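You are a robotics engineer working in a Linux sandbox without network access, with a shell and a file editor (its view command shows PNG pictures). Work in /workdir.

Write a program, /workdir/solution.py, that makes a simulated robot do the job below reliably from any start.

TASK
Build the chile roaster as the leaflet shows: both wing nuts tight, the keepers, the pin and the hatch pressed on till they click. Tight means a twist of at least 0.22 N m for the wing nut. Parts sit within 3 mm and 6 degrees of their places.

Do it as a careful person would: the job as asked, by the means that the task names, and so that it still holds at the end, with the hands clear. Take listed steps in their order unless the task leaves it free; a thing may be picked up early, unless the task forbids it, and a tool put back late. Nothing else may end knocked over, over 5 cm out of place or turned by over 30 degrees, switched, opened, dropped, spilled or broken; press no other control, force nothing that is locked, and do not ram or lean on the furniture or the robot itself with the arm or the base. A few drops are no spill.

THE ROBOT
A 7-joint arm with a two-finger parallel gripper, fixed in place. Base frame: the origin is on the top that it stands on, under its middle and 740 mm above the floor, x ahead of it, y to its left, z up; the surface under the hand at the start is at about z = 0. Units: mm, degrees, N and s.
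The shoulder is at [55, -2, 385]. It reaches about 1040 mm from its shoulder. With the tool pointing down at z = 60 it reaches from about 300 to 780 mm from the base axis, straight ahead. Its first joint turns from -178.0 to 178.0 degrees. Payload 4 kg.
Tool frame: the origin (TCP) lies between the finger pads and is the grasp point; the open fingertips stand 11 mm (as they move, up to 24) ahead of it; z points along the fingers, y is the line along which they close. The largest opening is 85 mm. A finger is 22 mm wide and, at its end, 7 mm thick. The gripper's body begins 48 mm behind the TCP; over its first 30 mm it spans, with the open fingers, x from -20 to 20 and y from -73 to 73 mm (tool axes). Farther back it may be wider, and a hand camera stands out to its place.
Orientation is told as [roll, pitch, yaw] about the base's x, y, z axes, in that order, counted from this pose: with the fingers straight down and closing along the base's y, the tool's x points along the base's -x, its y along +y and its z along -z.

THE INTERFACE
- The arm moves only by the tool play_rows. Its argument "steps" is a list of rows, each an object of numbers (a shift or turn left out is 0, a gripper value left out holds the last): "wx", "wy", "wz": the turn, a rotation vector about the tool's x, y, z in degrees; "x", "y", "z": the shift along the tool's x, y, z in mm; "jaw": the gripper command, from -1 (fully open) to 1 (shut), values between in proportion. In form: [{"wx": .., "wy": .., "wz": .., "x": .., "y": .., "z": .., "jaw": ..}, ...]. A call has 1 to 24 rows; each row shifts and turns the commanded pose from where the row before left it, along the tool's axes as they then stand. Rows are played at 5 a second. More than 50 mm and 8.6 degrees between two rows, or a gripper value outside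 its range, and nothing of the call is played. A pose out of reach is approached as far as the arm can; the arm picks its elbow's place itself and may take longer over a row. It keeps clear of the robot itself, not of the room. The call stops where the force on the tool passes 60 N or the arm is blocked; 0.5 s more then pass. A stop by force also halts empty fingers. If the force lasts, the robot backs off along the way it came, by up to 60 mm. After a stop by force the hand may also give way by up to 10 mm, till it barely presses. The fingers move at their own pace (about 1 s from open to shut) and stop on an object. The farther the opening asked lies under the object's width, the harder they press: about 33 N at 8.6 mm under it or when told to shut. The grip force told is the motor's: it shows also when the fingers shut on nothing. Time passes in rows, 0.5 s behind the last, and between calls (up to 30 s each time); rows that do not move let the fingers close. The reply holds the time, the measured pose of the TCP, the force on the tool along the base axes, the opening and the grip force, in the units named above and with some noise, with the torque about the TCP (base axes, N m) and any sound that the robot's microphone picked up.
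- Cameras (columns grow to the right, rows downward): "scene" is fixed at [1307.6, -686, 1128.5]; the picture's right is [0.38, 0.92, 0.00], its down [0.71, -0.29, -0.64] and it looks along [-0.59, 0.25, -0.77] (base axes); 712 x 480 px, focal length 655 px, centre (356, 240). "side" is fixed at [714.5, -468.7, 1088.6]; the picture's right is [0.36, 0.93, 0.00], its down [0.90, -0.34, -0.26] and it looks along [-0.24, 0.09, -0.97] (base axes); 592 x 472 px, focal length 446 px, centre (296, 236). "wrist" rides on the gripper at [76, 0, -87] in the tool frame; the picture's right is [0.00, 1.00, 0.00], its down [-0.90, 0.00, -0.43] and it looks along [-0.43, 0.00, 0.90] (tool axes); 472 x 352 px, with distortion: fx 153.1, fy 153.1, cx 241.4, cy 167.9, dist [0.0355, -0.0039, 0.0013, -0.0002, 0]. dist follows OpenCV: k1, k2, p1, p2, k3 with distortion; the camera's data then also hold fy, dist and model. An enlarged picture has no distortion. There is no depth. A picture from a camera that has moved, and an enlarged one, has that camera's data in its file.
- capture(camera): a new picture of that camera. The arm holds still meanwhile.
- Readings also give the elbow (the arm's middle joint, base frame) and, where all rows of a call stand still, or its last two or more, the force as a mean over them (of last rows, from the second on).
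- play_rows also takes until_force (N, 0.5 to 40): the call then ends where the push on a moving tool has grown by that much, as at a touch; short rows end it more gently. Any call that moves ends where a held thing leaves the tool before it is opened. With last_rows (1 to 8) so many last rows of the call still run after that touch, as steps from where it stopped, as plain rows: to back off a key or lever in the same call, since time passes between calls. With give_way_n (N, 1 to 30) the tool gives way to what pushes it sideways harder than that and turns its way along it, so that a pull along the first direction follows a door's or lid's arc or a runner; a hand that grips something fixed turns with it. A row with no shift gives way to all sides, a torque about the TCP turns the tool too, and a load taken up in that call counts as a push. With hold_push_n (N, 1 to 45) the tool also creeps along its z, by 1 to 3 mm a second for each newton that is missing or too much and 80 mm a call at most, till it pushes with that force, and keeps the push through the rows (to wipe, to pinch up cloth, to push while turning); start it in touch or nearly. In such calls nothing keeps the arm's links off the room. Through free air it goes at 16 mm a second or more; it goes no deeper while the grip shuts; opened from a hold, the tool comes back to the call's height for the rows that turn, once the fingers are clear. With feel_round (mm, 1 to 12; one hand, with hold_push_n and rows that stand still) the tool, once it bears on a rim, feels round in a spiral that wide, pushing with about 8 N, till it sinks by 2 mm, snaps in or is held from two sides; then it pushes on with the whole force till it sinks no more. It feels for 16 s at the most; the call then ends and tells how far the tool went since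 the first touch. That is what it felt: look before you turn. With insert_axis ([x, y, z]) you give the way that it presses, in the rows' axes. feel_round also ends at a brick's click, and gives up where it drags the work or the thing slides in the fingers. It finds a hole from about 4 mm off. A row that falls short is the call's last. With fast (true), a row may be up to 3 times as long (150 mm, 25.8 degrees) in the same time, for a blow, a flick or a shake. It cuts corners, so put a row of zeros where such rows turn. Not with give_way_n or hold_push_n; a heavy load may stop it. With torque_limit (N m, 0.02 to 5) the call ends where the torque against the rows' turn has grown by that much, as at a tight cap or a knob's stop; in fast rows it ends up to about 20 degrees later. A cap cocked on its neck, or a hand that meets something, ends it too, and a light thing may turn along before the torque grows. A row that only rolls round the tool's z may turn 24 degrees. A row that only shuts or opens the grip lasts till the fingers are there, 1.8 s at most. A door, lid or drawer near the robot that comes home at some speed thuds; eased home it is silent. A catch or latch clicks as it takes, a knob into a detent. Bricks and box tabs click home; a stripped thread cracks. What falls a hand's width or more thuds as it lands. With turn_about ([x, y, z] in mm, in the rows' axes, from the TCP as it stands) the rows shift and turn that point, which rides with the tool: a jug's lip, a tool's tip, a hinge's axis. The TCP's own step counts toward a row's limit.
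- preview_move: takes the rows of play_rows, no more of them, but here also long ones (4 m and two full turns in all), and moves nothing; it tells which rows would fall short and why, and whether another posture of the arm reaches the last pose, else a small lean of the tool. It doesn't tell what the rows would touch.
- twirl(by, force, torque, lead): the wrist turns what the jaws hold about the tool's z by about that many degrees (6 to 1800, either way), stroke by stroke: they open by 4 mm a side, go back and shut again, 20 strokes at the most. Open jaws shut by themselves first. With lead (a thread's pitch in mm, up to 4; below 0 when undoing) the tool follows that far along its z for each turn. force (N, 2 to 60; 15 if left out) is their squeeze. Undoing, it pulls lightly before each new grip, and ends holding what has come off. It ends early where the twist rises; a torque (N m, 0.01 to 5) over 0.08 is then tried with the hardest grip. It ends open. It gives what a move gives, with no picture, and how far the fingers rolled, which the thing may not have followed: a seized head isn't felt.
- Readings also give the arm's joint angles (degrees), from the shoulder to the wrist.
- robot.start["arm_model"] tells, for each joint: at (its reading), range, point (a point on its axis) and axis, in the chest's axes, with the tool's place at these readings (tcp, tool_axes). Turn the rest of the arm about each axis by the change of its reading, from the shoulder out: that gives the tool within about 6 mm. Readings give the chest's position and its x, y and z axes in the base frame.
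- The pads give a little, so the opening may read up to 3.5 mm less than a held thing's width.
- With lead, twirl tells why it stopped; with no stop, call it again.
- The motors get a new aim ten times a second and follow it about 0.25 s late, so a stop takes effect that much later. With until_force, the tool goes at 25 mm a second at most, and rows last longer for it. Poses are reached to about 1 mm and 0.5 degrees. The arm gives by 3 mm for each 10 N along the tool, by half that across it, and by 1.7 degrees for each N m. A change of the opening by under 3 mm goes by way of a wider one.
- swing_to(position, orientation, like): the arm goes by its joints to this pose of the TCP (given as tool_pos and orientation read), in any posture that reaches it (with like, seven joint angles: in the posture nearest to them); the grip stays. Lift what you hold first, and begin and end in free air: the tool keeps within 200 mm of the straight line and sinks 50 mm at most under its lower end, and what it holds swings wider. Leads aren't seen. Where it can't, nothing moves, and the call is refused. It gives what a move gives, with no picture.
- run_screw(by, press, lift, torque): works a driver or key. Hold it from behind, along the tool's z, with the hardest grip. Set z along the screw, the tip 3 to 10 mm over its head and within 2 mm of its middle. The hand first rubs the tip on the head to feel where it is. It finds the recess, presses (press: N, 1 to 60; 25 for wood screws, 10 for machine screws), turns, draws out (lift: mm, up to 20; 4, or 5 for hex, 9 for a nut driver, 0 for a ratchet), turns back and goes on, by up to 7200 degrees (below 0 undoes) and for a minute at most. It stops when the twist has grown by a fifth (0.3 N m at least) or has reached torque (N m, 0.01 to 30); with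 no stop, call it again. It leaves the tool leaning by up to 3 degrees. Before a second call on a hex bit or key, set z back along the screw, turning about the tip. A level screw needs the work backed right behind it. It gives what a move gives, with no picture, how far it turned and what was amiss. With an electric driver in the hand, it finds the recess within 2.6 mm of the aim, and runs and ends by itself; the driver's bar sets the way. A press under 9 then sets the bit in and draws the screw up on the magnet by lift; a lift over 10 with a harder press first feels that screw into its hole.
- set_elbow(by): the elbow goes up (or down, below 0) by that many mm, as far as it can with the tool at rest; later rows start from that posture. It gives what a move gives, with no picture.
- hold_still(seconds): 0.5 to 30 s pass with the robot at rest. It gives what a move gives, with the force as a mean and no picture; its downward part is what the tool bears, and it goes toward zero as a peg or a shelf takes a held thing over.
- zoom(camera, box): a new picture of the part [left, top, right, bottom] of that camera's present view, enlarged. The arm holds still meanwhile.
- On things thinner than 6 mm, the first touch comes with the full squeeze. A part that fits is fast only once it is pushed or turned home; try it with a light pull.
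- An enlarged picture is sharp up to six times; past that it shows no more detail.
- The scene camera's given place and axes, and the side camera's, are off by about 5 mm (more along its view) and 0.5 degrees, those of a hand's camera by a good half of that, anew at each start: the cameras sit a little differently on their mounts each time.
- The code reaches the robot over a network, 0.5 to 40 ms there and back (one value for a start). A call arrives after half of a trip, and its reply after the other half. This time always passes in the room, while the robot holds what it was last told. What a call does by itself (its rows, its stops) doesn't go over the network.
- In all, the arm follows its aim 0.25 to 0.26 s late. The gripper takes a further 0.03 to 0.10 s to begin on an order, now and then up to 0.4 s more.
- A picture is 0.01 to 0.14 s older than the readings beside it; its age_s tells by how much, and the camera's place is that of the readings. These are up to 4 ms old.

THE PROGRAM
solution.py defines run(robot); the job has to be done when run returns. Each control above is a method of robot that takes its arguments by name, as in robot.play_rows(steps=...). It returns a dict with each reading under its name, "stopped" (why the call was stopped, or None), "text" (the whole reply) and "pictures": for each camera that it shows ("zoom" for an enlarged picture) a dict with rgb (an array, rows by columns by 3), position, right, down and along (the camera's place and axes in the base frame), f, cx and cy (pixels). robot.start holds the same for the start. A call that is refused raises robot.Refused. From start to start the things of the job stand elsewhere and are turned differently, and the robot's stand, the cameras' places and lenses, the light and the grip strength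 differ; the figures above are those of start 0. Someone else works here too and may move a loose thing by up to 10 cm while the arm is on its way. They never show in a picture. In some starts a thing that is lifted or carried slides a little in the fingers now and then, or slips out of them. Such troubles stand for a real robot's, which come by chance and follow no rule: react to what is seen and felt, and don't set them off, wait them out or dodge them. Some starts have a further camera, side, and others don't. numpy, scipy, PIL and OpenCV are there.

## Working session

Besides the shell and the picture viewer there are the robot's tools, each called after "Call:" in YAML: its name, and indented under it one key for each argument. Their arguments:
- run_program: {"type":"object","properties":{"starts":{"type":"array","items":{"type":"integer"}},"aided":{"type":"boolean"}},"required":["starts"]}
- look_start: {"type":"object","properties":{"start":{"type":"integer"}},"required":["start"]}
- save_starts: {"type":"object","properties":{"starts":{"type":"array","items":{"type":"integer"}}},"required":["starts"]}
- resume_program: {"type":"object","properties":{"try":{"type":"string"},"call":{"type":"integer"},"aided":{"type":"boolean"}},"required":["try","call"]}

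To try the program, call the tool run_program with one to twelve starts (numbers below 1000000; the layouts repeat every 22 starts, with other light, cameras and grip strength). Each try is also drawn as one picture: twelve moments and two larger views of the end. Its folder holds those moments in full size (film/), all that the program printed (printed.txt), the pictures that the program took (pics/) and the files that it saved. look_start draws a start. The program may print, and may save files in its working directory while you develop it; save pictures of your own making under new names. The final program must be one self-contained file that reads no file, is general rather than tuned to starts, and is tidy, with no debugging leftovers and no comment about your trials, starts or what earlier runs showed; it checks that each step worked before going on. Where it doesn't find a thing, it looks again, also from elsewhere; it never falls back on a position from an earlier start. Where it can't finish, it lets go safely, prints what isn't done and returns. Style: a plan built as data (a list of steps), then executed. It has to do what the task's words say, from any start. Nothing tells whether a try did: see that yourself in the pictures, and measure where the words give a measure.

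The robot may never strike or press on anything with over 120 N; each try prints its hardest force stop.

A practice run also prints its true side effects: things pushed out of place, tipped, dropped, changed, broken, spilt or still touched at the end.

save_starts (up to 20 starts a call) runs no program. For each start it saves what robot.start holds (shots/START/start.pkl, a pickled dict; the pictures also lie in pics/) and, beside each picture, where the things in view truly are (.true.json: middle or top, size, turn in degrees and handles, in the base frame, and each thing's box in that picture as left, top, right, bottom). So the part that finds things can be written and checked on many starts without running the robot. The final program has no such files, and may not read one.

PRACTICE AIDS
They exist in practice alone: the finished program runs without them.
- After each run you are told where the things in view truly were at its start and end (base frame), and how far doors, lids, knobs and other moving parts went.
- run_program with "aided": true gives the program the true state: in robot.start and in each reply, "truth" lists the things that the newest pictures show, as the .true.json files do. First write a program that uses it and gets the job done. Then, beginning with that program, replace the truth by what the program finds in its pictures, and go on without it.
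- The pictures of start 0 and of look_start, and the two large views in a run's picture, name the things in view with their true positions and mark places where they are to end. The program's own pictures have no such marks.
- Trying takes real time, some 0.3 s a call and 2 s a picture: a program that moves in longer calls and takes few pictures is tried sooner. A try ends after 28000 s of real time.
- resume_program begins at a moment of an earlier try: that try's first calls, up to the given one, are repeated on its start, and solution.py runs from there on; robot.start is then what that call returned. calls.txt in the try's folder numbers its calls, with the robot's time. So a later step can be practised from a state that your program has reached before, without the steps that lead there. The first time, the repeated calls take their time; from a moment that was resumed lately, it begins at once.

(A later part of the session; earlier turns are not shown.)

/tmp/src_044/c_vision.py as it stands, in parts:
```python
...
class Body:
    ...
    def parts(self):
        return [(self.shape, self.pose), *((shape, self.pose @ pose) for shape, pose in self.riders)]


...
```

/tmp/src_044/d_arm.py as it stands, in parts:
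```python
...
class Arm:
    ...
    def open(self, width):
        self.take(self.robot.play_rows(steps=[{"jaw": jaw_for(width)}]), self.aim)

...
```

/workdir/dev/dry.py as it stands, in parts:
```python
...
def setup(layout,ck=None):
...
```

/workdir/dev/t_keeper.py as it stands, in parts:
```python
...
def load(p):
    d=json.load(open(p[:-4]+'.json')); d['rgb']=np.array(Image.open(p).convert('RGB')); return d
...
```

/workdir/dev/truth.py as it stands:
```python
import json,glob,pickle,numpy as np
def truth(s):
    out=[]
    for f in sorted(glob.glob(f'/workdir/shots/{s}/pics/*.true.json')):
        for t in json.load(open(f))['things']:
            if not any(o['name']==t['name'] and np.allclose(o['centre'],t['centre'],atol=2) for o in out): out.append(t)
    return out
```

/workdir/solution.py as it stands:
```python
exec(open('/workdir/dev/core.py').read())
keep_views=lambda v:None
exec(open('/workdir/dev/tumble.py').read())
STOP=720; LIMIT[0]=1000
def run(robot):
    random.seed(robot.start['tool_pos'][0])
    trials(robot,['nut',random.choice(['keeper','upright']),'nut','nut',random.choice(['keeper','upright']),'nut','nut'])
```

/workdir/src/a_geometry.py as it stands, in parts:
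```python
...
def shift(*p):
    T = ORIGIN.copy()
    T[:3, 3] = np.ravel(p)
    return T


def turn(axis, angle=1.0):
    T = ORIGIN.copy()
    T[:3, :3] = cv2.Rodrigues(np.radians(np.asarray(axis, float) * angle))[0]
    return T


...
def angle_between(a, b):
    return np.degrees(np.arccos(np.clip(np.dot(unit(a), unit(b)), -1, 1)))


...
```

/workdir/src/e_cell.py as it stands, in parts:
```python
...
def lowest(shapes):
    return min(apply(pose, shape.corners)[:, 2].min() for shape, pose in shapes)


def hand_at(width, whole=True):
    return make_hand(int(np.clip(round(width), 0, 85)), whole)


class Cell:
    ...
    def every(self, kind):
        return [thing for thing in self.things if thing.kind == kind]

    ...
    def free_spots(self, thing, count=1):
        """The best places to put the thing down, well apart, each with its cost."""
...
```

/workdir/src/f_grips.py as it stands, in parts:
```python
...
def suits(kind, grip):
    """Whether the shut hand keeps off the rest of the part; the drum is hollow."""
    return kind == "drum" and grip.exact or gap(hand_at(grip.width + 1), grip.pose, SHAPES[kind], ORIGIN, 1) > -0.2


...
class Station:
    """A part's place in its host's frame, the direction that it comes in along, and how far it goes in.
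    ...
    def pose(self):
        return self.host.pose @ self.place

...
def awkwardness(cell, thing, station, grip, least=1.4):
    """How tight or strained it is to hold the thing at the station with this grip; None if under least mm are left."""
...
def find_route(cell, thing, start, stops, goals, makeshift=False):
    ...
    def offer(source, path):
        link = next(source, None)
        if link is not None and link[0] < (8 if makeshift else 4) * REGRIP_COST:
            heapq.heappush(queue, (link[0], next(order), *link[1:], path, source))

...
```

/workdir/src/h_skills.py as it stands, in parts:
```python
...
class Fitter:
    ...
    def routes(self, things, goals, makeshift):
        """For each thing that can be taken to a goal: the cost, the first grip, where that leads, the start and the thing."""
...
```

```bash
cd /workdir; cat src/d_arm.py src/e_cell.py; cat dev/hooks.py dev/build.py dev/solution_dev.py dev/core.py dev/lg.sh
```

```text
# ----------------------------------------------------------------------------
# The arm: its postures, and the robot's controls told in poses.
# ----------------------------------------------------------------------------

SHOULDER = np.array([60.0, 0.0, 385.0])
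UPPER_ARM, FOREARM, WRIST = 420.8, 314.4, 309.5
DOWN = np.diag([-1.0, 1.0, -1.0, 1.0])
LINKS = [Shape([("steel", lathe([(start, 52), (length + 40, 52)], 2, n=8))], step=20)
         for start, length in ((0, UPPER_ARM), (-40, FOREARM))]
MAST_AZIMUTH = 84    # the upper arm keeps to this side of the mast on the stand


class Setback(Exception):
    """Something didn't go as planned; the step may be tried again."""


def link_poses(q):
    """The poses of the upper arm, the forearm and the tool at these joint angles."""
    upper = shift(SHOULDER) @ turn(Z, q[0]) @ turn(Y, q[1])
    fore = upper @ shift(0, 0, UPPER_ARM) @ turn(Z, -q[2]) @ turn(Y, q[3])
    wrist = fore @ shift(0, 0, FOREARM) @ turn(Z, -q[4]) @ turn(Y, q[5])
    return upper, fore, wrist @ turn(Z, 180 - q[6]) @ shift(0, 0, WRIST)


def flipped(q):
    """The other posture of the wrist that gives the same pose."""
    return np.r_[q[:4], wrap(q[4] + 180), -q[5], wrap(q[6] + 180)]


def akin(q, like):
    """Of the two postures of the wrist, the one nearer to this."""
    return q if like is None else min(q, flipped(q), key=lambda option: norm(option - like))


def posture(tool):
    """Joint angles that reach this pose with the elbow as high as the mast allows, or None."""
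    reach = apply(tool, (0, 0, -WRIST)) - SHOULDER
    span, line = norm(reach), unit(reach)
    if not 255 < span < 724 or norm(reach[:2]) < 200:
        return None
    along = (UPPER_ARM ** 2 - FOREARM ** 2 + span ** 2) / (2 * span)
    up = np.sqrt(UPPER_ARM ** 2 - along ** 2) * unit(Z - line * line[2])
    for swivel in range(0, 61, 6):
        elbow = along * line + apply(turn(line, swivel), up)
        q1, q2 = np.degrees(np.arctan2(elbow[1], elbow[0])), angle_between(elbow, Z)
        if q1 < MAST_AZIMUTH:
            break
    else:
        return None
    upper = turn(Z, q1) @ turn(Y, q2)
    fore = (reach - elbow) @ upper[:3, :3]
    q3, q4 = np.degrees(np.arctan2(-fore[1], fore[0])), angle_between(fore, Z)
    M = inverse(upper @ turn(Z, -q3) @ turn(Y, q4)) @ tool
    q5, q6 = -np.degrees(np.arctan2(M[1, 2], M[0, 2])), angle_between(M[:3, 2], Z)
    q7 = -np.degrees(np.arctan2(-M[2, 1], M[2, 0]))
    q = np.array([q1, q2, q3, q4, q5, q6, q7])
    q = flipped(q) if abs(q5) > 110 else q
    return q if abs(q[2]) < 90 and abs(q[5]) < 112 and abs(q[6]) < 166 else None


def roll(q):
    """How far the hand is rolled from the forearm."""
    return q[6] + q[4] * np.cos(np.radians(q[5]))


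def jaw_for(width):
    return float(np.clip(1 - width / 42.5, -1, 1))


class Arm:
    """pose is the measured pose of the tool and aim the commanded one; sounds lists the catches heard to take or give."""

    def __init__(self, robot):
        self.robot, self.sounds = robot, []
        self.take(robot.start)

    @property
    def is_empty(self):
        """Whether the fingers have shut on nothing."""
        return self.width < 1.5

    def take(self, reply, aim=None):
        self.reply, self.stopped = reply, reply["stopped"]
        self.pose = shift(reply["tool_pos"])
        self.pose[:3, :3] = Rotation.from_euler("xyz", reply["orientation"], degrees=True).as_matrix() @ DOWN[:3, :3]
        self.aim = self.pose if aim is None or self.stopped else aim
        self.joints, self.width = np.array(reply["joint angles"]), reply["width"]
        self.force = np.array(reply.get("mean force", reply["ft_force"]), float)
        self.torque = np.array(reply["wrist_torque"])
        self.sounds += re.findall("snap|click|pop", " ".join(re.findall("(?m)^heard:.*", reply["text"])))
        for line in re.findall("(?m)^heard:.*", reply["text"]): note("HEARD", line)

    def follow(self, poses, rest=0, widths=(), **options):
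        """Plays one row to each pose, the first ones with these openings; returns whether none was stopped."""
        poses, rows = [self.aim, *poses] + [poses[-1]] * rest, []
        for before, after in zip(poses, poses[1:]):
            step = inverse(before) @ after
            rows.append(dict(zip(("x", "y", "z", "wx", "wy", "wz"), np.r_[step[:3, 3], rotvec(step)].round(4).tolist())))
        for row, width in zip(rows, widths):
            row["jaw"] = jaw_for(width)
        for first in range(0, len(rows), 24):
            self.take(self.robot.play_rows(steps=rows[first:first + 24], **options), poses[:first + 25][-1])
            if self.stopped:
                return False
        return True

    def line(self, goal, stride=35.0, rest=0, **options):
        distance, angle = apart(self.aim, goal)
        count = int(max(distance / stride, angle / 8.2)) + 1
        return self.follow([blend(self.aim, goal, (i + 1) / count) for i in range(count)], rest, **options)

    def move(self, goal, stride=35.0, rest=0, **options):
        """A straight move that is expected to meet nothing."""
        if not self.line(goal, stride, rest, **options):
            raise Setback(f"a move was stopped ({self.stopped})")

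    def swing(self, goal, like):
        orientation = Rotation.from_matrix((goal @ DOWN)[:3, :3]).as_euler("xyz", degrees=True)
        try:
            self.take(self.robot.swing_to(position=goal[:3, 3].tolist(), orientation=orientation.tolist(),
                                          like=like.tolist()), goal)
        except self.robot.Refused:
            return False
        if self.stopped:
            raise Setback(f"a swing was stopped ({self.stopped})")
        return True

    def open(self, width):
        self.take(self.robot.play_rows(steps=[{"jaw": jaw_for(width)}]), self.aim)

    def shut(self):
        self.open(0)

    def press(self, way, force, rows=5, **options):
        """Pushes along way with this force."""
        axis = (way @ self.aim[:3, :3]).tolist()
        self.take(self.robot.play_rows(steps=[{"z": 0}] * rows, hold_push_n=force, insert_axis=axis, **options))

    def links(self):
        return list(zip(LINKS, link_poses(self.joints)))


# ----------------------------------------------------------------------------
# The work cell: where things are, what is free, and how the hand gets about.
# ----------------------------------------------------------------------------

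ALL_CLEAR = 135      # nothing of the kit stands this high on the table
OPEN = 32            # the hand swings only when it is this far from everything
LATTICE = 20.0       # the step of the search for a way out of a tight place


@dataclass(eq=False)
class Thing:
    """host is what it is fitted to, if anything."""
    kind: str
    pose: np.ndarray
    host: object = None

    @property
    def shape(self):
        return SHAPES[self.kind]

    @property
    def middle(self):
        return apply(self.pose, self.shape.middle)

    @property
    def corners(self):
        return apply(self.pose, self.shape.corners)

    @property
    def lean(self):
        """How far it is rolled about its x axis."""
        return np.degrees(np.arcsin(self.pose[2, 1]))

    @property
    def lies_flat(self):
        """Whether it is in one of its usual rests on the table."""
        rests = FIRM_RESTS[self.kind] + OTHER_RESTS[self.kind]
        return any(norm(rest[2, :3] - self.pose[2, :3]) < 0.03 and abs(rest[2, 3] - self.pose[2, 3]) < 1.5 for rest in rests)


def lowest(shapes):
    return min(apply(pose, shape.corners)[:, 2].min() for shape, pose in shapes)


def hand_at(width, whole=True):
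    return make_hand(int(np.clip(round(width), 0, 85)), whole)


class Cell:
    """held is the thing in the fingers and in_hand its pose in the tool frame."""

    def __init__(self, robot):
        self.robot, self.arm = robot, Arm(robot)
        self.things = [Thing("stand", np.eye(4))]
        self.held, self.in_hand, self.table = None, None, None

    def every(self, kind):
        return [thing for thing in self.things if thing.kind == kind]

    def one(self, kind):
        return self.every(kind)[0]

    def scenery(self, *but):
        return [(thing.shape, thing.pose) for thing in self.things if thing not in but]

    def move(self, thing, pose):
        """Notes a new pose of a thing, and so of all that is fitted to it."""
        for other in self.things:
            if other.host is thing:
                self.move(other, pose @ inverse(thing.pose) @ other.pose)
        thing.pose = pose

    def moving(self, tool):
        """The shapes that go along with the tool."""
        shapes = [(hand_at(self.arm.width), tool)]
        return shapes + [(self.held.shape, tool @ self.in_hand)] if self.held else shapes

    def room(self, shapes, within, skip=()):
        """How near these shapes come to anything on the table, if nearer than within."""
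        things = [thing for thing in self.things if thing is not self.held and thing not in skip]
        middles, radii = np.array([thing.middle for thing in things]), [thing.shape.radius for thing in things]
        for shape, pose in shapes:
            for i in np.flatnonzero(shape.distance(apply(inverse(pose), middles)) - radii < within):
                within = gap(shape, pose, things[i].shape, things[i].pose, within)
                if within <= 0:
                    return within
        return within

    def note_table(self):
        """Notes what is known to be table top: all between the things that stand on it."""
        points = [thing.middle for thing in self.things]
        points += [corner for kind in ("base", "leaflet") for corner in self.one(kind).corners if corner[2] < 15]
        self.table = ConvexHull(np.array(points)[:, :2]).equations

    def inside(self, points):
        """How far within the known table top these points are."""
        return -(points[:, :2] @ self.table[:, :2].T + self.table[:, 2]).max(1)

    def spot_costs(self, thing, spots, margin=12):
        """How cramped, how near the table's edge and how hard to reach each of these places is for the thing."""
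        inside, points = self.inside(spots), np.c_[spots, np.full(len(spots), 12)]
        room = np.min([other.shape.distance(apply(inverse(other.pose), points)) for other in self.things if other is not thing], 0)
        cost = np.maximum(0, 70 + thing.shape.radius - room) / 25 + np.maximum(0, 60 - inside) / 25
        cost += ((norm(spots - SHOULDER[:2]) - 500) / 170) ** 2
        return np.where((inside > margin) & (room > (thing.shape.high - thing.shape.low).min() / 2 + 10), cost, np.inf)

    def free_spots(self, thing, count=1):
        """The best places to put the thing down, well apart, each with its cost."""
        grid = np.mgrid[-200:800:20, -700:700:20].reshape(2, -1).T
        cost, spots = self.spot_costs(thing, grid), []
        while len(spots) < count and cost.min() < np.inf:
            spots.append((cost.min(), grid[cost.argmin()]))
            cost[norm(grid - spots[-1][1]) < 100] = np.inf
        return spots

    def behind(self, q):
        """How far the elbow, the wrist or the tool reach into the unseen room behind the leaflet."""
        _, fore, tool = link_poses(q)
        depths = apply(inverse(self.one("leaflet").pose), [SHOULDER, fore[:3, 3], *apply(tool, [(0, 0, 0), (0, 0, -WRIST)])])[:, 1]
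        return depths[1:].max() - max(depths[0] + 60, 110)

    def arm_is_free(self, q, allowance=0.0):
        """Whether the arm keeps clear of the things on the table; the robot itself minds its stand."""
        forearm = [(LINKS[1], link_poses(q)[1])]
        return self.behind(q) < allowance and lowest(forearm) > 20 and self.room(forearm, 12, self.every("stand")) >= 12

    def can_reach(self, tool):
        q = posture(tool)
        return q is not None and self.arm_is_free(q)

    def line_is_free(self, start, goal):
        """Whether a straight move keeps clear; at its ends it may be as near to things as they are."""
        distance, angle = apart(start, goal)
        ends = [self.room(self.moving(end), 12) for end in (start, goal)]
        near = np.array([2, 4, 6.5]) / max(distance, 14)
        for t in [*near[:3 * (ends[0] < 12)], *np.linspace(0, 1, int(distance / 9 + angle / 8) + 3)[1:-1]]:
            margin = min(12, ends[0] + 0.05 * t * distance, ends[1] + 0.05 * (1 - t) * distance) - 1
            margin = max(margin, 0.1) if min(ends) > 0.1 else margin
            shapes = self.moving(blend(start, goal, t))
            if self.room(shapes, 12) < margin or lowest(shapes) < -1:
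                return False
        return True

    def way_out(self, tool, level):
        """Poses that lead in straight moves from this one into the open, with all over this level; None if there are none."""
        floor, start = lowest(self.moving(tool)), self.room(self.moving(tool), OPEN)
        least, order, seen = min(2.5, max(start - 0.5, min(start, 0.1))), itertools.count(), set()
        queue = [(0, 0, 0, (0, 0, 0), [], False)]
        while queue and len(seen) < 250:
            *_, cost, node, path, in_reach = heapq.heappop(queue)
            pose = shift(LATTICE * np.array(node)) @ tool
            if node in seen or in_reach and not self.can_reach(pose):
                continue
            room = self.room(self.moving(pose), OPEN)
            if path and (room < least or not self.line_is_free(path[-1], pose)):
                continue
            seen.add(node)
            path, in_reach = [*path, pose], self.can_reach(pose)
            if room >= OPEN and floor + LATTICE * node[2] >= level and (in_reach or not any(node)):
                return self.straightened(path)
            for step in itertools.product((-1, 0, 1), (-1, 0, 1), (0, 1)):
                after, spent = tuple(np.add(node, step)), cost + norm(np.array(step, float)) * (1 + max(0, 10 - room) / 5)
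                rest = max(0, (level - floor) / LATTICE - after[2]) + (OPEN - room) / LATTICE
                heapq.heappush(queue, (spent + 2 * rest, next(order), spent, after, path, in_reach))
        return None

    def straightened(self, path):
        """The path without the corners that can be cut."""
        for i in range(len(path) - 1, 1, -1):
            if self.line_is_free(path[0], path[i]) and all(self.can_reach(blend(path[0], path[i], t)) for t in (0.3, 0.6)):
                return [path[0], *self.straightened(path[i:])]
        return [path[0], *self.straightened(path[1:])] if len(path) > 2 else path

    def swing_is_free(self, first, last):
        allowance = max(0.0, self.behind(first)) + 20
        for q in np.linspace(first, last, int(np.abs(last - first).max() / 3) + 2):
            shapes = self.moving(link_poses(q)[2])
            if lowest(shapes) < 30 or self.room(shapes, OPEN) < OPEN - 8 or not self.arm_is_free(q, allowance):
                return False
        return True

    def wrist_follows(self, goal):
        """Whether a straight move leads smoothly to the goal's own posture."""
        q, path = self.arm.joints, [posture(blend(self.arm.pose, goal, t)) for t in (0.25, 0.5, 0.75, 1)]
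        for step in path:
            if step is None or abs(roll(akin(step, q)) - roll(q)) > 75:
                return False
            q = akin(step, q)
        return q is path[-1] and abs(self.arm.joints[2]) < 40

    def travel(self, goal, rest=2):
        """Takes the tool to the goal: straight if that is near and free, else up, across and down."""
        arm = self.arm
        distance, angle = apart(arm.pose, goal)
        if distance < 170 and angle < 125 and self.wrist_follows(goal) and self.line_is_free(arm.pose, goal):
            return arm.move(goal, rest=rest)
        for level in range(ALL_CLEAR if distance > 150 else 55, 440, 40):
            out, into = self.way_out(arm.pose, level), self.way_out(goal, level)
            if not out or not into or posture(goal) is None:
                break
            for pose in out[1:]:
                arm.move(pose, 30, rest=1)
            last = akin(posture(into[-1]), posture(goal))
            note("  way", level, len(out), len(into), arm.joints.round(), last.round())
            if self.swing_is_free(arm.joints, last):
                self.swing(last)
                for pose in into[-2:0:-1]:
                    arm.move(pose, 20, rest=1)
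                return arm.move(goal, rest=rest)
        raise Setback("there is no free way for the arm")

    def swing(self, last):
        """Goes by the joints to this posture, in stages, and by straight moves where the robot won't swing."""
        arm = self.arm
        stages = np.linspace(arm.joints, last, int(abs(last[0] - arm.joints[0]) / 50) + 2)
        for first, q in zip(stages, stages[1:]):
            if not arm.swing(link_poses(q)[2], q):
                for step in np.linspace(first, q, int(np.abs(q - first).max() / 25) + 2)[1:]:
                    arm.move(link_poses(step)[2])
import json,re
_N=[0]; _F=[None]; LOG=[sys.stdout]
def note(*a):
    f=_F[0]; t=f.arm.reply['time'] if f else 0
    if t>LIMIT[0] and LOG[0] is not sys.stdout: LIMIT[0]=1e9; raise SystemExit('time')
    def r(x):
        if isinstance(x,(float,np.floating)): return f'{x:.2f}'.rstrip('0').rstrip('.')
        if isinstance(x,np.ndarray): return '['+' '.join(r(float(v)) for v in x.ravel())+']'
        if isinstance(x,(tuple,list)): return '('+' '.join(r(v) for v in x)+')'
        return str(x)[:110]
    print(f'{t:.0f}',*[r(x) for x in a],flush=True,file=LOG[0])
def trace(tag,bodies,views,before,n=""):
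    _N[0]+=1
    if _F[0] is None: return
    for b,p in list(zip(bodies,before))[:1]:
        note(f'fit{_N[0]}',tag,'d',b.axes.T@(apply(b.pose,b.shape.middle)-apply(p,b.shape.middle)),'r',b.axes.T@rotvec(b.pose@inverse(p)),'sup',b.support,b.samples,n if n!=1 else '')
    ims=[overlay(v,[p for b in bodies for p in b.parts]) for v in views]
    if ims: mont(ims,f'fit{_N[0]:03d}.jpg',len(ims),(472,352),False)
KIND={'roaster base':'base','roaster upright':'upright','flame spreader':'spreader','mesh drum':'drum','crank':'crank','wing nut':'nut','axle keeper':'keeper','drum hatch':'hatch','linch pin':'pin','crank holder':'holder','chile roaster leaflet':'leaflet'}
def true_things(T):
    out=[]
    for t in T:
        k=KIND[t['name']]; c=np.array(t['centre'],float); R=turn(Z,t['yaw']); sh=SHAPES[k]
        if k=='leaflet': P=placed(R,(c[0],c[1],0))@shift(0,-96,0)
        elif k=='pin' and t['tilt']>170: P=placed(R@turn(X,180),(c[0],c[1],37.2))
        elif k=='pin' and t['tilt']>20: P=shift(c)@R@turn(X,t['tilt'])@shift(0,0,-18.6)
        elif k=='crank' and t['tilt']>20: P=shift(c)@R@turn(X,t['tilt'])@shift(-sh.middle)
        elif k=='crank': P=shift(c)@R@shift(-sh.middle)
        else: P=placed(R,(c[0],c[1],0))@shift(-sh.middle[0],0,-sh.low[2] if k!='base' else 0)
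        out.append(Thing(k,P))
    return out
def seed(f,robot):
    """things from the saved truth of the layout whose base is nearest"""
    from truth import truth
    tp=np.array(robot.start['tool_pos'])
    s=min(range(20),key=lambda s:norm(np.array(pickle.load(open(f'/workdir/shots/{s}/start.pkl','rb'))['tool_pos'])-tp))
    T=truth(s)
    if not any('leaflet' in t['name'] for t in T): T+= [LEAF[s]] if s in LEAF else []
    f.cell.things+=true_things(T); f.layout=s
    b=f.cell.one('base'); b.host=f.cell.one("stand")
    if f.cell.every('leaflet') and f.cell.one('leaflet').pose[:3,0]@b.pose[:3,0]<0: b.pose=b.pose@turn(Z,180)
    f.parts['base']=b; f.cell.table=ConvexHull(np.vstack([t.middle[:2] for t in f.cell.things])).equations
    note('layout',s,sorted(t.kind for t in f.cell.things))
LEAF={}; LIMIT=[2500]; VARIANT=[0,0]
def save(f,tag):
    c=f.cell; ix=lambda t:None if t is None or t not in c.things else c.things.index(t)
    if c.held or not f.parts: return
    pickle.dump(dict(things=[(t.kind,t.pose,ix(t.host)) for t in c.things],fix={k:x.fix for k,x in f.eyes.cameras.items()},start=f.first,aim=f.arm.aim,tag=tag,
        pos=f.arm.reply['tool_pos'],table=c.table,sounds=f.arm.sounds,parts={k:ix(t) for k,t in f.parts.items()}),open(f"ck_{f.arm.reply['time']:.1f}.pkl",'wb'))
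    note('CHECKPOINT',tag,f.arm.reply['time'],'cpu',round(time.process_time()),'rss',resource.getrusage(resource.RUSAGE_SELF).ru_maxrss//1024)
def restore(f,d):
    T=f.cell.things=[Thing(k,p) for k,p,_ in d['things']]
    for t,(_,_,h) in zip(T,d['things']): t.host=None if h is None else T[h]
    for k,x in d['fix'].items(): f.eyes.cameras[k].fix=x
    f.parts={k:None if i is None else T[i] for k,i in d['parts'].items()}; f.cell.table=d['table']; f.first=d['start']; f.tag=d['tag']; f.arm.sounds=list(d.get('sounds',[])); f.clicked=[f.parts[n] for n in ('left keeper','right keeper','linch pin','hatch') if n in f.parts]
def begin(robot):
    st=robot.start; LOG[0]=open('log.txt','w')
    if st['time']==0:
        f=Fitter(robot); _F[0]=f; f.first=st; f.tag=None; return f
    c=[pickle.load(open(p,'rb')) for p in sorted(glob.glob(f"/workdir/runs/*/ck_*.pkl")) if abs(float(p.split('ck_')[1][:-4])-st['time'])<8]
    d=min(c[::-1],key=lambda d:round(norm(np.array(d['pos'])-st['tool_pos'])))
    robot.start=d['start']; f=Fitter(robot); _F[0]=f; f.arm.take(st,d['aim']); restore(f,d)
    note('RESUMED',d['tag']); return f
DBG=[]
def keep_views(views):
    mont([overlay(v,_F[0].cell.scenery()[1:]) for v in views],'survey.jpg',2,(1000,700),False)
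    names={id(c):n for n,c in _F[0].eyes.cameras.items()}
    pickle.dump([dict(name=names[id(v.camera)],rgb=cv2.imencode('.png',v.rgb)[1],given=v.given,f=v.f,centre=v.centre,fix=v.camera.fix,blockers=[p for s,p in v.blockers]) for v in views],open('views.pkl','wb'))

import traceback
def note_trace(e):
    if not isinstance(e,Setback): traceback.print_exc(file=LOG[0]); print('BUG',repr(e)[:200])
"""concatenates src/*.py into a self-contained file without the dev hooks"""
import ast,glob,sys,re
HEAD='''"""Builds the chile roaster as its leaflet shows.

Every part is found by fitting its shape to the edges in enlarged pictures, and again in the fingers before it goes in.
The steps are listed in PLAN at the end. Each checks its result by sight, force or sound; after a setback the table is
surveyed anew and the step is tried again.
"""

'''
text=''.join(open(f).read() for f in sorted(glob.glob('/workdir/src/*.py')))
HOOKS={'note','trace','note_trace','keep_views','save','DBG.append'}
def hook(n):
    if isinstance(n,ast.Expr):
        v=n.value.body if isinstance(n.value,ast.IfExp) else n.value
        return isinstance(v,ast.Call) and ast.unparse(v.func) in HOOKS
    return isinstance(n,ast.For) and all(map(hook,n.body))
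drop=set()
for n in ast.walk(ast.parse(text)):
    if hook(n): drop|=set(range(n.lineno,n.end_lineno+1))
    if isinstance(n,ast.If) and n.orelse and all(map(hook,n.orelse)): drop.add(n.orelse[0].lineno-1)
text=''.join(l for i,l in enumerate(text.splitlines(True),1) if i not in drop).replace('begin(robot)','Fitter(robot)')
text=HEAD+text
compile(text,'solution.py','exec')
assert not re.search(r'\b(note|trace|DBG|keep_views|save|pickle|open)\(',text.replace('.open(','').replace('def open(',''))
open(sys.argv[1] if len(sys.argv)>1 else '/workdir/solution.py','w').write(text)
print(len(text.splitlines()),'lines; longest',max(map(len,text.splitlines())))
exec(open('/workdir/dev/core.py').read())
keep_views=lambda v:None
import os; os.environ['OMP_NUM_THREADS']='1'; os.environ['OPENBLAS_NUM_THREADS']='1'
import resource,glob,pickle,sys,time
sys.path.insert(0,'/workdir/dev')
for _f in sorted(glob.glob('/workdir/src/*.py')): exec(compile(open(_f).read(),_f,'exec'))
exec(open('/workdir/dev/viz.py').read())
np.set_printoptions(precision=1,suppress=True,linewidth=170)
exec(open('/workdir/dev/hooks.py').read())
#!/bin/bash
# lg.sh run from to [pattern]
awk -v a=$2 -v b=$3 '$1>=a && $1<=b' runs/$1/log.txt | grep -v " build \| align \| calibrate \| hover " | grep -v "d \[-\?0 -\?0 -\?0\] r" | sed 's/the force on the tool changed b.*/F/; s/stopped in row//; s/; the commanded.*//' | grep "${4:-.}" | cut -c1-140
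```

```bash
cd /workdir; cat dev/t_rests.py; cat dev/dry.py; ps aux | grep python | head
```

```text
import sys; A=sys.argv[1:]; sys.argv=['x']
exec(open('/workdir/dev/dry.py').read().split("if __name__")[0])
def rt(f,t,goals):
    for m in (False,True):
        for cost,g,st,src,_ in f.routes([t],goals,m):
            return '%s%.0f/%.0f>%.0f/w%.0f'%('m'*m,cost,angle_between((t.pose@g.pose)[:3,2],-Z),angle_between((st.pose@g.pose)[:3,2],-Z),g.width)
    return '--%d'%DBG[-1]
RUN='044_start137'
cks=sorted(glob.glob(f'runs/{RUN}/ck_*.pkl'),key=lambda p:float(p.split('ck_')[1][:-4]))
tags={}
for p in cks: tags.setdefault(pickle.load(open(p,'rb'))['tag'],p)
for name in ('right upright','right wing nut','flame spreader','drum','right keeper','crank','linch pin','hatch'):
    step=[s for s in PLAN if s.name==name][0]
    if A and step.kind not in A: continue
    r,f=setup(5,tags[name]); c=f.cell
    t=[t for t in c.every(step.kind) if not t.host][0]; spot=c.free_spots(t)[0][1]
    goals=[Station(f.parts[step.host],step.place@turn(Z,a),step.along,step.stroke) for a in step.twins]
    for rest in FIRM_RESTS[step.kind]+OTHER_RESTS[step.kind]:
        out=[]; t0=time.time()
        for yaw in (10,130,250):
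            t.pose=shift(*spot,0)@turn(Z,yaw)@rest
            try: out.append(rt(f,t,goals))
            except Setback: out.append('--')
        print(step.kind,rest[2,:3].round(2).tolist(),*out,'%.0fs'%(time.time()-t0),flush=True)
"""dry run: planning only, with a kinematic stand-in for the robot"""
exec(open('/workdir/dev/core.py').read())
from truth import truth
import traceback
class Again(Exception): pass
class Fake:
    class Refused(Exception): pass
    def __init__(s,start): s.start=start; s.t=0
    def reply(s,stopped=None):
        o=Rotation.from_matrix((s.pose@DOWN)[:3,:3]).as_euler('xyz',degrees=True)
        return dict(time=s.t,tool_pos=s.pose[:3,3].tolist(),orientation=o.tolist(),ft_force=[0,0,0],wrist_torque=[0,0,0],width=s.width,stopped=stopped,text='',**{'joint angles':list(s.q)})
    def check(s,what):
        c=s.f.cell; sh=[(hand_at(s.width),s.pose)]
        r=c.room(sh,1,s.skip())
        if c.held and not s.inserting: r=min(r,c.room([(c.held.shape,s.pose@c.in_hand)],1,[t for t in c.things if apart(c.held.pose,s.pose@c.in_hand)[0]<45 and False]) if apart(s.f.source.pose,s.pose@c.in_hand)[0]>s.f.source.stroke+5 else 1)
        if r<0.3:
            s.warn.add(f'{s.step}:{what}:touch')
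            note('TOUCH',what,r,[(t.kind,gap(*sh[0],t.shape,t.pose,3),c.held and gap(c.held.shape,s.pose@c.in_hand,t.shape,t.pose,3)) for t in c.things if t is not c.held and min(gap(*sh[0],t.shape,t.pose,3),gap(c.held.shape,s.pose@c.in_hand,t.shape,t.pose,3) if c.held else 3)<1])
        if not c.arm_is_free(s.q,60): s.warn.add(f'{s.step}:{what}:arm')
    def skip(s): return s.target
    def play_rows(s,steps,**o):
        assert 1<=len(steps)<=24
        for r in steps:
            d=np.array([r.get(k,0) for k in 'xyz']); w=np.array([r.get(k,0) for k in ('wx','wy','wz')]); m=3 if o.get('fast') else 1
            assert norm(d)<=50*m and (norm(w)<=8.6*m or norm(w[:2])<1e-3 and abs(w[2])<=24),(r,o)
            s.pose=s.pose@shift(d)@turn(w); s.t+=max(.2,norm(d)/25 if 'until_force' in o else 0)
            if 'jaw' in r: s.width=max((1-r['jaw'])*42.5,s.stop_at if r['jaw']>0.99 or s.width>=s.stop_at>0 else 0)
            q=posture(s.pose)
            if q is None: s.warn.add(f'{s.step}:unreach'); note('UNREACH',s.q,s.pose[:3,3])
            else:
                if abs(roll(q)-roll(s.q))>100: s.warn.add(f'{s.step}:rolljump'); note('ROLLJUMP',s.q,q)
                if norm(q-s.q)>100: note('JUMP',s.q,q,sys._getframe(2).f_code.co_name,sys._getframe(3).f_code.co_name)
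                s.q=min(q,flipped(q),key=lambda x:norm(x-s.q))
            if norm(d)+norm(w)>0: s.check(sys._getframe(3).f_code.co_name+'/'+sys._getframe(4).f_code.co_name)
        s.t+=.5
        return s.reply()
    def swing_to(s,position,orientation,like):
        s.t+=np.abs(np.array(like)-s.q).max()/25+.5; s.q=np.array(like); s.pose=link_poses(s.q)[2]
        s.pose=placed(ORIGIN,position); s.pose[:3,:3]=Rotation.from_euler('xyz',orientation,degrees=True).as_matrix()@DOWN[:3,:3]
        return s.reply()
def setup(layout,ck=None):
    run=[r for r in sorted(glob.glob('runs/03[5-9]_start*')) if int(r.split('start')[1])%22==layout][0]
    d=pickle.load(open(ck or sorted(glob.glob(run+'/ck_*.pkl'))[0],'rb'))
    r=Fake(d['start']); f=Fitter(r); restore(f,d); f.cell.note_table(); r.f=f; r.pose=d['aim']; r.q=posture(r.pose); r.width=85.; r.stop_at=0; r.warn=set(); r.target=[]; r.inserting=False; r.step=''; r.routes=[]
    f.arm.take(r.reply(),r.pose); _F[0]=f
    e=f.eyes; e.confirm=lambda t:None; e.sight=lambda:None
    e.examine=lambda t:e.come_to_see(t)
    def inspect(t,st): t.pose=st.pose; e.come_to_see(t); r.inserting=False; r.target=[]
    e.inspect=inspect
    th=f.take_hold
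    def th2(t): r.stop_at=f.grip.width; r.target=[t]; th(t)
    f.take_hold=th2
    pick=f.pick
    def pick2(t): r.stop_at=f.grip.width; r.target=[t]; r.inserting=False; r.routes.append(f"{angle_between((t.pose@f.grip.pose)[:3,2],-Z):.0f}>{angle_between((f.goal.pose@f.grip.pose)[:3,2],-Z):.0f}"); pick(t)
    f.pick=pick2
    def push(st,force,past,*a,**k):
        r.inserting=True; f.arm.line(shift(st.way*f.offset(st)[0])@f.arm.aim,2.5,until_force=force); f.arm.sounds+=['snap']; return 0
    f.push=push
    shove=f.shove
    def shove2(ts):
        r.stop_at=0; r.target=list(ts); n=len(f.cell.things); s=[(t,next(f.shoves(t),None)) for t in ts]; shove(ts)
        if all(x[1] is None for x in s):
            if ts[0] in f.cell.things: r.routes.append('holder'); raise Again()
            f.cell.things.append(ts[0])
        elif len(f.cell.things)<n:
            t,(tool,mv)=[x for x in s if x[1] is not None][0]; t.pose=shift(mv-7*unit(mv))@t.pose; f.cell.things.append(t); r.routes.append(f'shove{angle_between(tool[:3,2],-Z):.0f}/{angle_between(mv,(SHOULDER-t.middle)*(1,1,0)):.0f}'); raise Again()
    f.shove=shove2
    return r,f
def nutjob(r,f,step,seat):
    nut=f.parts[step.nut]; j=NutJob(f,nut); j.look=lambda:True; n=0; used=collections.Counter(); r.target=[nut]; r.inserting=True
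    stroke=j.stroke
    while j.turned<400 and n<25:
        j.find_nut(); h,a,b=j.best_stroke(False); r.stop_at=3 if h.bears==SNUG else 14; stroke(h,a,b); n+=1
    out=f'{n/j.turned*180:.1f}/half'
    bad=''
    for a in range(-90,90,15):
        nut.pose=j.seat@turn(Z,a)
        try: h,s0,s1=j.best_stroke(True); bad+=('P' if h.press else 'T' if h.bears==TIGHT else 'c' if h.gain>=0 else 'h').swapcase() if s0-s1+min(0,h.gain)<25 else ('P' if h.press else 'T' if h.bears==TIGHT else 'C' if h.gain>=0 else 'H')
        except Setback: bad+='-'
    f.parts[step.name]=nut
    return out+':'+bad.replace('C','C')
if __name__=='__main__':
  LOG[0]=open('/dev/null','w') if '-v' not in sys.argv else sys.stdout
  for L in [int(a) for a in sys.argv[1:] if a.isdigit()]:
    r,f=setup(L); out=[]; t0=time.time(); T=true_things(truth(L))
    err=[(min([norm((o.middle-t.middle)) for o in T if o.kind==t.kind] or [0]),t.kind) for t in f.cell.things if t.kind not in ('stand','leaflet')]
    out.append('err%.1f%s'%max(err))
    for st in PLAN[1:]:
        r.step=st.name.replace(' ','_'); r.routes=[]; t1=time.time()
        try:
            if isinstance(st,Tighten):
                if '-n' in sys.argv: out.append(nutjob(r,f,st,0))
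                else: f.parts[st.name]=f.parts[st.nut]; f.parts[st.nut].pose=f.parts[st.nut].pose@shift(0,0,-6)
            elif isinstance(st,Secure): r.stop_at=0; r.target=list(f.clicked); [f.press_again(t) for t in r.target]
            elif isinstance(st,Touch):
                t=f.parts[st.part]; r.target=[t]; r.stop_at=f.grip.width; pl=inverse(t.host.pose)@t.pose; t.pose=t.pose@turn(Y,4.5*(t.kind=='crank')); out.append('steer%d'%f.steer(t,pl)); t.pose=t.host.pose@pl
            elif isinstance(st,TidyUp): st.do(f); out+=r.routes
            elif isinstance(st,Fit):
                for _ in range(7):
                    with contextlib.suppress(Again): st.do(f); break
                else: raise Setback('shoves')
                out.append(st.kind[:3]+':'+','.join(r.routes))
        except Setback as e:
            out.append(f'[{st.name}: {e} {r.routes}]')
            if '-v' in sys.argv: traceback.print_exc()
            if isinstance(st,Fit):
                t=f.cell.held or [t for t in f.cell.every(st.kind) if not t.host][0]; f.cell.held=None
                t.host=f.parts[st.host]; t.pose=t.host.pose@st.place; f.parts[st.name]=t
        if time.time()-t1>8: out[-1]+=f'({time.time()-t1:.0f}s)'
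    print(L,*out,f'sim {r.t:.0f}',*sorted(r.warn),flush=True)
agent    13345  0.0  0.0   7696  3320 ?        S    08:21   0:00 timeout 500 python dev/t_rests.py nut upright keeper
agent    13466  0.0  0.0   4320  2696 ?        S    08:29   0:00 grep python
```

```bash
cd /workdir; kill 13345 13347 2>/dev/null; cp -r src /tmp/src_045; cat > /tmp/prof.py <<'E'
import sys; sys.argv=['x']
exec(open('/workdir/dev/dry.py').read().split("if __name__")[0])
RUN='044_start137'
cks=sorted(glob.glob(f'runs/{RUN}/ck_*.pkl'),key=lambda p:float(p.split('ck_')[1][:-4]))
tags={}
for p in cks: tags.setdefault(pickle.load(open(p,'rb'))['tag'],p)
step=[s for s in PLAN if s.name=='crank'][0]
r,f=setup(5,tags['crank']); c=f.cell
t=[t for t in c.every(step.kind) if not t.host][0]; spot=c.free_spots(t)[0][1]
goals=[Station(f.parts[step.host],step.place@turn(Z,a),step.along,step.stroke) for a in step.twins]
print(len(GRIPS['crank']))
ok=[g for g in GRIPS['crank'] if g.exact and suits('crank',g) and angle_between((goals[0].pose@g.pose)[:3,2],-Z)<92 and awkwardness(c,t,goals[0],g) is not None]
print(len(ok))
for g in ok[::6]: print(g.width,g.pose[:3,3].round(),g.pose[:3,2].round(2),g.pose[:3,1].round(2))
for rest in FIRM_RESTS['crank']+OTHER_RESTS['crank']:
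    fine=[g for g in ok if angle_between((rest@g.pose)[:3,2],-Z)<STEEPEST and lowest([(hand_at(g.width+g.spare),rest@g.pose)])>1.4]
    print(rest[2,:3].round(2),len(fine),[round(angle_between((rest@g.pose)[:3,2],-Z)) for g in fine][:20])
E
python /tmp/prof.py
```

```text
2016
128
22.2 [12.  8. 14.] [ 0.  -0.5 -0.9] [-0.   0.9 -0.5]
22.2 [26.  0. 14.] [-0.7 -0.  -0.7] [ 0. -1.  0.]
22.2 [16.  0. 15.] [-0.3 -0.  -1. ] [ 0. -1.  0.]
22.2 [12.  0. 20.] [-0. -0. -1.] [ 0. -1.  0.]
22.2 [16.  0. 15.] [-0.3 -0.  -1. ] [ 0.  1. -0.]
22.2 [12.  0. 20.] [-0. -0. -1.] [ 0.  1. -0.]
22.2 [12. -8. 14.] [-0.   0.5 -0.9] [ 0.  -0.9 -0.5]
22.2 [ 17. -10.  17.] [-0.3  0.5 -0.8] [0.  0.9 0.5]
18.4 [ 50.   0. -38.] [-0.7 -0.  -0.7] [ 0. -1.  0.]
18.4 [ 46.   0. -35.] [-0.5 -0.  -0.9] [ 0. -1.  0.]
18.4 [ 42.   0. -34.] [-0.3 -0.  -1. ] [ 0. -1.  0.]
18.4 [ 38.   0. -33.] [-0. -0. -1.] [ 0. -1.  0.]
18.4 [ 42.   0. -34.] [-0.3 -0.  -1. ] [ 0.  1. -0.]
18.4 [ 38.   0. -33.] [-0. -0. -1.] [ 0.  1. -0.]
18.4 [ 55.  -9. -35.] [-0.7  0.3 -0.6] [ 0.  -0.9 -0.5]
18.4 [ 50. -11. -32.] [-0.5  0.4 -0.8] [-0.  -0.9 -0.5]
18.4 [ 55.  -9. -35.] [-0.7  0.3 -0.6] [-0.   0.9  0.5]
18.4 [ 50. -11. -32.] [-0.5  0.4 -0.8] [0.  0.9 0.5]
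18.4 [ 67.   0. -37.] [-0.7 -0.  -0.7] [ 0. -1.  0.]
18.4 [ 67.  -7. -38.] [-0.7  0.3 -0.6] [ 0.  -0.9 -0.5]
18.4 [ 64.  -5. -41.] [-0.7  0.3 -0.6] [-0.   0.9  0.5]
18.4 [ 63.  -8. -36.] [-0.5  0.4 -0.8] [0.  0.9 0.5]
[ 0. -1.  0.] 0 []
[0. 1. 0.] 0 []
[1.  0.  0.2] 74 [33, 33, 33, 33, 48, 48, 48, 63, 63, 48, 48, 48, 33, 33, 33, 33, 33, 33, 48, 48]
[0. 0. 1.] 74 [30, 30, 30, 30, 45, 45, 45, 45, 30, 30, 30, 30, 15, 15, 15, 15, 0, 0, 0, 0]
[1. 0. 0.] 60 [45, 45, 60, 60, 45, 45, 45, 45, 45, 45, 60, 60, 60, 60, 60, 60, 45, 45, 60, 60]
```

```bash
cd /workdir; cat >> /tmp/prof.py <<'E'
for rest in FIRM_RESTS['crank'][:2]:
  for yaw in (10,70,130,190,250,310):
    t.pose=shift(*spot,0)@turn(Z,yaw)@rest
    t0=time.time()
    out=[(cost,angle_between((t.pose@g.pose)[:3,2],-Z),angle_between((st.pose@g.pose)[:3,2],-Z),g.width,st.pose[2,:3].round(2)) for cost,g,st,src,_ in f.routes([t],goals,False)]
    print(rest[2,:3].round(2),yaw,out,DBG[-1],'%.0fs'%(time.time()-t0),flush=True)
print(spot)
E
sed -i 's/^for g in ok\[::6\].*//' /tmp/prof.py; python /tmp/prof.py
```

```text
2016
128
[ 0. -1.  0.] 0 []
[0. 1. 0.] 0 []
[1.  0.  0.2] 74 [33, 33, 33, 33, 48, 48, 48, 63, 63, 48, 48, 48, 33, 33, 33, 33, 33, 33, 48, 48]
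[0. 0. 1.] 74 [30, 30, 30, 30, 45, 45, 45, 45, 30, 30, 30, 30, 15, 15, 15, 15, 0, 0, 0, 0]
[1. 0. 0.] 60 [45, 45, 60, 60, 45, 45, 45, 45, 45, 45, 60, 60, 60, 60, 60, 60, 45, 45, 60, 60]
[ 0. -1.  0.] 10 [(np.float64(32.863383330609075), np.float64(30.07058493756661), np.float64(60.71592561068251), 18.4, array([1. , 0. , 0.2]))] 14713 6s
[ 0. -1.  0.] 70 [] 21059 4s
[ 0. -1.  0.] 130 [] 21114 5s
[ 0. -1.  0.] 190 [] 21098 5s
[ 0. -1.  0.] 250 [] 21074 4s
[ 0. -1.  0.] 310 [] 21077 4s
[0. 1. 0.] 10 [(np.float64(31.79820779962019), np.float64(30.07058493756661), np.float64(60.715811830978986), 18.4, array([1. , 0. , 0.2]))] 12694 3s
[0. 1. 0.] 70 [(np.float64(45.69860789168892), np.float64(2.1622668196643677), np.float64(2.1622668196643677), 15, array([0., 1., 0.]))] 20697 4s
[0. 1. 0.] 130 [(np.float64(45.69860789168894), np.float64(2.1622668196643677), np.float64(2.1622668196643677), 15, array([0., 1., 0.]))] 20693 4s
[0. 1. 0.] 190 [(np.float64(45.69860789168892), np.float64(2.1622668196643677), np.float64(2.1622668196643677), 15, array([0., 1., 0.]))] 20701 3s
[0. 1. 0.] 250 [(np.float64(45.69860789168892), np.float64(2.1622668196643677), np.float64(2.1622668196643677), 18.4, array([0., 1., 0.]))] 20662 4s
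[0. 1. 0.] 310 [(np.float64(29.293679753965893), np.float64(30.07058493756661), np.float64(60.715811830978986), 18.4, array([1. , 0. , 0.2]))] 10376 2s
[440 240]
```

```bash
cd /workdir; sed -i 's/link\[0\] < (8 if makeshift else 4) \* REGRIP_COST/link[0] < (8 if makeshift else 5) * REGRIP_COST/' src/f_grips.py; python /tmp/prof.py | tail -13 | cut -c1-60,130-; timeout 550 python dev/dry.py 7 11 17 13
```

```text
[ 0. -1.  0.] 10 [(np.float64(32.863383330609075), np.float6, 0. , 0.2]))] 14713 5s
[ 0. -1.  0.] 70 [(np.float64(49.26831146833211), np.float64., -1.,  0.]))] 21102 4s
[ 0. -1.  0.] 130 [(np.float64(49.268311468332115), np.float., -1.,  0.]))] 21157 5s
[ 0. -1.  0.] 190 [(np.float64(49.26831146833211), np.float6, -1.,  0.]))] 21141 5s
[ 0. -1.  0.] 250 [(np.float64(49.26831146833211), np.float6, -1.,  0.]))] 21117 6s
[ 0. -1.  0.] 310 [(np.float64(49.26831146833211), np.float60., -1.,  0.]))] 21120 4s
[0. 1. 0.] 10 [(np.float64(31.79820779962019), np.float64(30. , 0.2]))] 12694 3s
[0. 1. 0.] 70 [(np.float64(45.69860789168892), np.float64(2. 0.]))] 20697 3s
[0. 1. 0.] 130 [(np.float64(45.69860789168894), np.float64(2, 0.]))] 20693 3s
[0. 1. 0.] 190 [(np.float64(45.69860789168892), np.float64(2, 0.]))] 20701 4s
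[0. 1. 0.] 250 [(np.float64(45.69860789168892), np.float64(21., 0.]))] 20662 4s
[0. 1. 0.] 310 [(np.float64(29.293679753965893), np.float64( 0. , 0.2]))] 10376 2s
[440 240]
7 err1.4keeper upr:0>0 upr:0>0 nut:0>0 nut:0>0 spr:0>0 dru:20>20 kee:0>0 kee:30>30 cra:2>2,30>61,33>45 steer1 pin:0>0 hat:0>0 steer1 sim 564
11 err1.4keeper upr:0>0 upr:15>15 nut:0>0 nut:15>15 spr:0>0 dru:0>0 kee:0>0 kee:1>0 cra:2>2,30>61,33>45(9s) steer1 pin:0>0 hat:0>0 steer1 sim 552
17 err1.3crank upr:0>0 upr:0>0 nut:0>0 nut:0>0 spr:30>30,0>0 dru:0>0 kee:0>0 kee:0>0 cra:30>61,33>45 steer1 pin:0>0 hat:15>15 steer1 sim 557 crank:rolljump
13 err1.4nut upr:0>0 upr:0>0 nut:0>0 nut:0>0 spr:15>15 dru:20>20 kee:0>0 kee:0>0 cra:29>64 steer1 pin:0>0 hat:15>15 steer1 sim 467
```

```bash
cd /workdir; timeout 550 python dev/dry.py 0 1 5 14 19 2
```

```text
0 err1.5drum upr:0>0 upr:15>15,0>0 nut:0>0 nut:0>0 spr:0>0 dru:0>0 kee:0>0 kee:15>15,holder,shove50/31,30>30(37s) cra:0>0 steer1 pin:60>30,45>45(9s) hat:0>0 steer1 15>15 sim 619
1 err1.4holder upr:0>0 upr:0>0 nut:0>0 nut:0>0 spr:shove40/2,15>15,0>0(14s) dru:0>0 kee:0>0 kee:15>15 cra:15>15 steer1 pin:0>0 hat:0>0 steer1 sim 482
5 err1.1nut upr:0>0 upr:15>15 nut:0>0 nut:0>0 spr:30>30,0>0 dru:0>0 kee:0>0 kee:0>0 cra:15>15 steer1 pin:30>60 hat:0>0 steer1 sim 516
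14 err1.7crank upr:0>0 upr:15>15 nut:0>0 nut:0>0 spr:45>45,0>0 dru:0>0 kee:0>0 kee:0>0 cra:15>15 steer1 pin:0>0 hat:0>0 steer1 sim 485
19 err1.1hatch upr:0>0 upr:0>0 nut:0>0 nut:0>0 spr:15>15 dru:0>0 kee:0>0 kee:0>0 cra:0>0 steer1 pin:45>45 hat:0>0 steer1 sim 491
2 err1.2crank upr:0>0 upr:0>0 nut:0>0 nut:0>0 spr:0>0 dru:0>0 kee:0>0 kee:0>0 cra:15>15 steer1 pin:0>0,60>30,45>45(28s) hat:0>0 steer1 sim 548
```

```bash
cd /workdir; timeout 300 python dev/dry.py 17 -v | grep -B6 -A3 "ROLLJUMP" | cut -c1-200; python dev/build.py /tmp/built.py; cp dev/solution_dev.py solution.py
```

```text
264 over (15 [-0 0 -0])
271 sits 0 0 (snap)
272 lean 0.03
272 route crank 25.45 lean 30.07 60.72 18.4 22 False [0 1 0.04] [0.98 0 0.21]
273   way 135 1 2 [39 36 -0 92 0 52 142] [80 38 -40 132 -75 -42 -139]
290 gripped 18.4 18.4 [0 -0 -0] [0 0 0]
292 ROLLJUMP [81.01 41.77 -37.4 134.61 -66.68 -43.52 -146.59] [78.48 37.83 -40.71 133.99 106.66 42.03 39.97]
292 JUMP [81.01 41.77 -37.4 134.61 -66.68 -43.52 -146.59] [78.48 37.83 -40.71 133.99 106.66 42.03 39.97] line move
292 ROLLJUMP [78.48 37.83 -40.71 133.99 -73.34 -42.03 -140.03] [78.48 37.83 -40.71 133.99 106.66 42.03 39.97]
292 JUMP [78.48 37.83 -40.71 133.99 -73.34 -42.03 -140.03] [78.48 37.83 -40.71 133.99 106.66 42.03 39.97] line move
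294   way 135 2 2 [78 38 -41 134 -73 -42 -140] [81 50 0 126 -45 -58 17]
294 ROLLJUMP [78.48 37.83 -40.71 133.99 -73.34 -42.03 -140.03] [82.29 31.9 -34.56 133.22 101.66 35.32 44.09]
294 JUMP [78.48 37.83 -40.71 133.99 -73.34 -42.03 -140.03] [82.29 31.9 -34.56 133.22 101.66 35.32 44.09] line move
294 ROLLJUMP [82.29 31.9 -34.56 133.22 -78.34 -35.32 -135.91] [79.64 28.82 -37.66 132.22 94.5 34.81 51.49]
294 JUMP [82.29 31.9 -34.56 133.22 -78.34 -35.32 -135.91] [79.64 28.82 -37.66 132.22 94.5 34.81 51.49] line move
294 ROLLJUMP [79.64 28.82 -37.66 132.22 -85.5 -34.81 -128.51] [79.64 28.82 -37.66 132.22 94.5 34.81 51.49]
294 JUMP [79.64 28.82 -37.66 132.22 -85.5 -34.81 -128.51] [79.64 28.82 -37.66 132.22 94.5 34.81 51.49] line move
295   way 175 2 2 [80 29 -38 132 -85 -35 -129] [81 43 0 127 -48 -54 22]
310 route crank 4.35 lean 33.04 45.04 22.2 22 True [0.98 0 0.21] [-0 0 1]
2567 lines; longest 140
```

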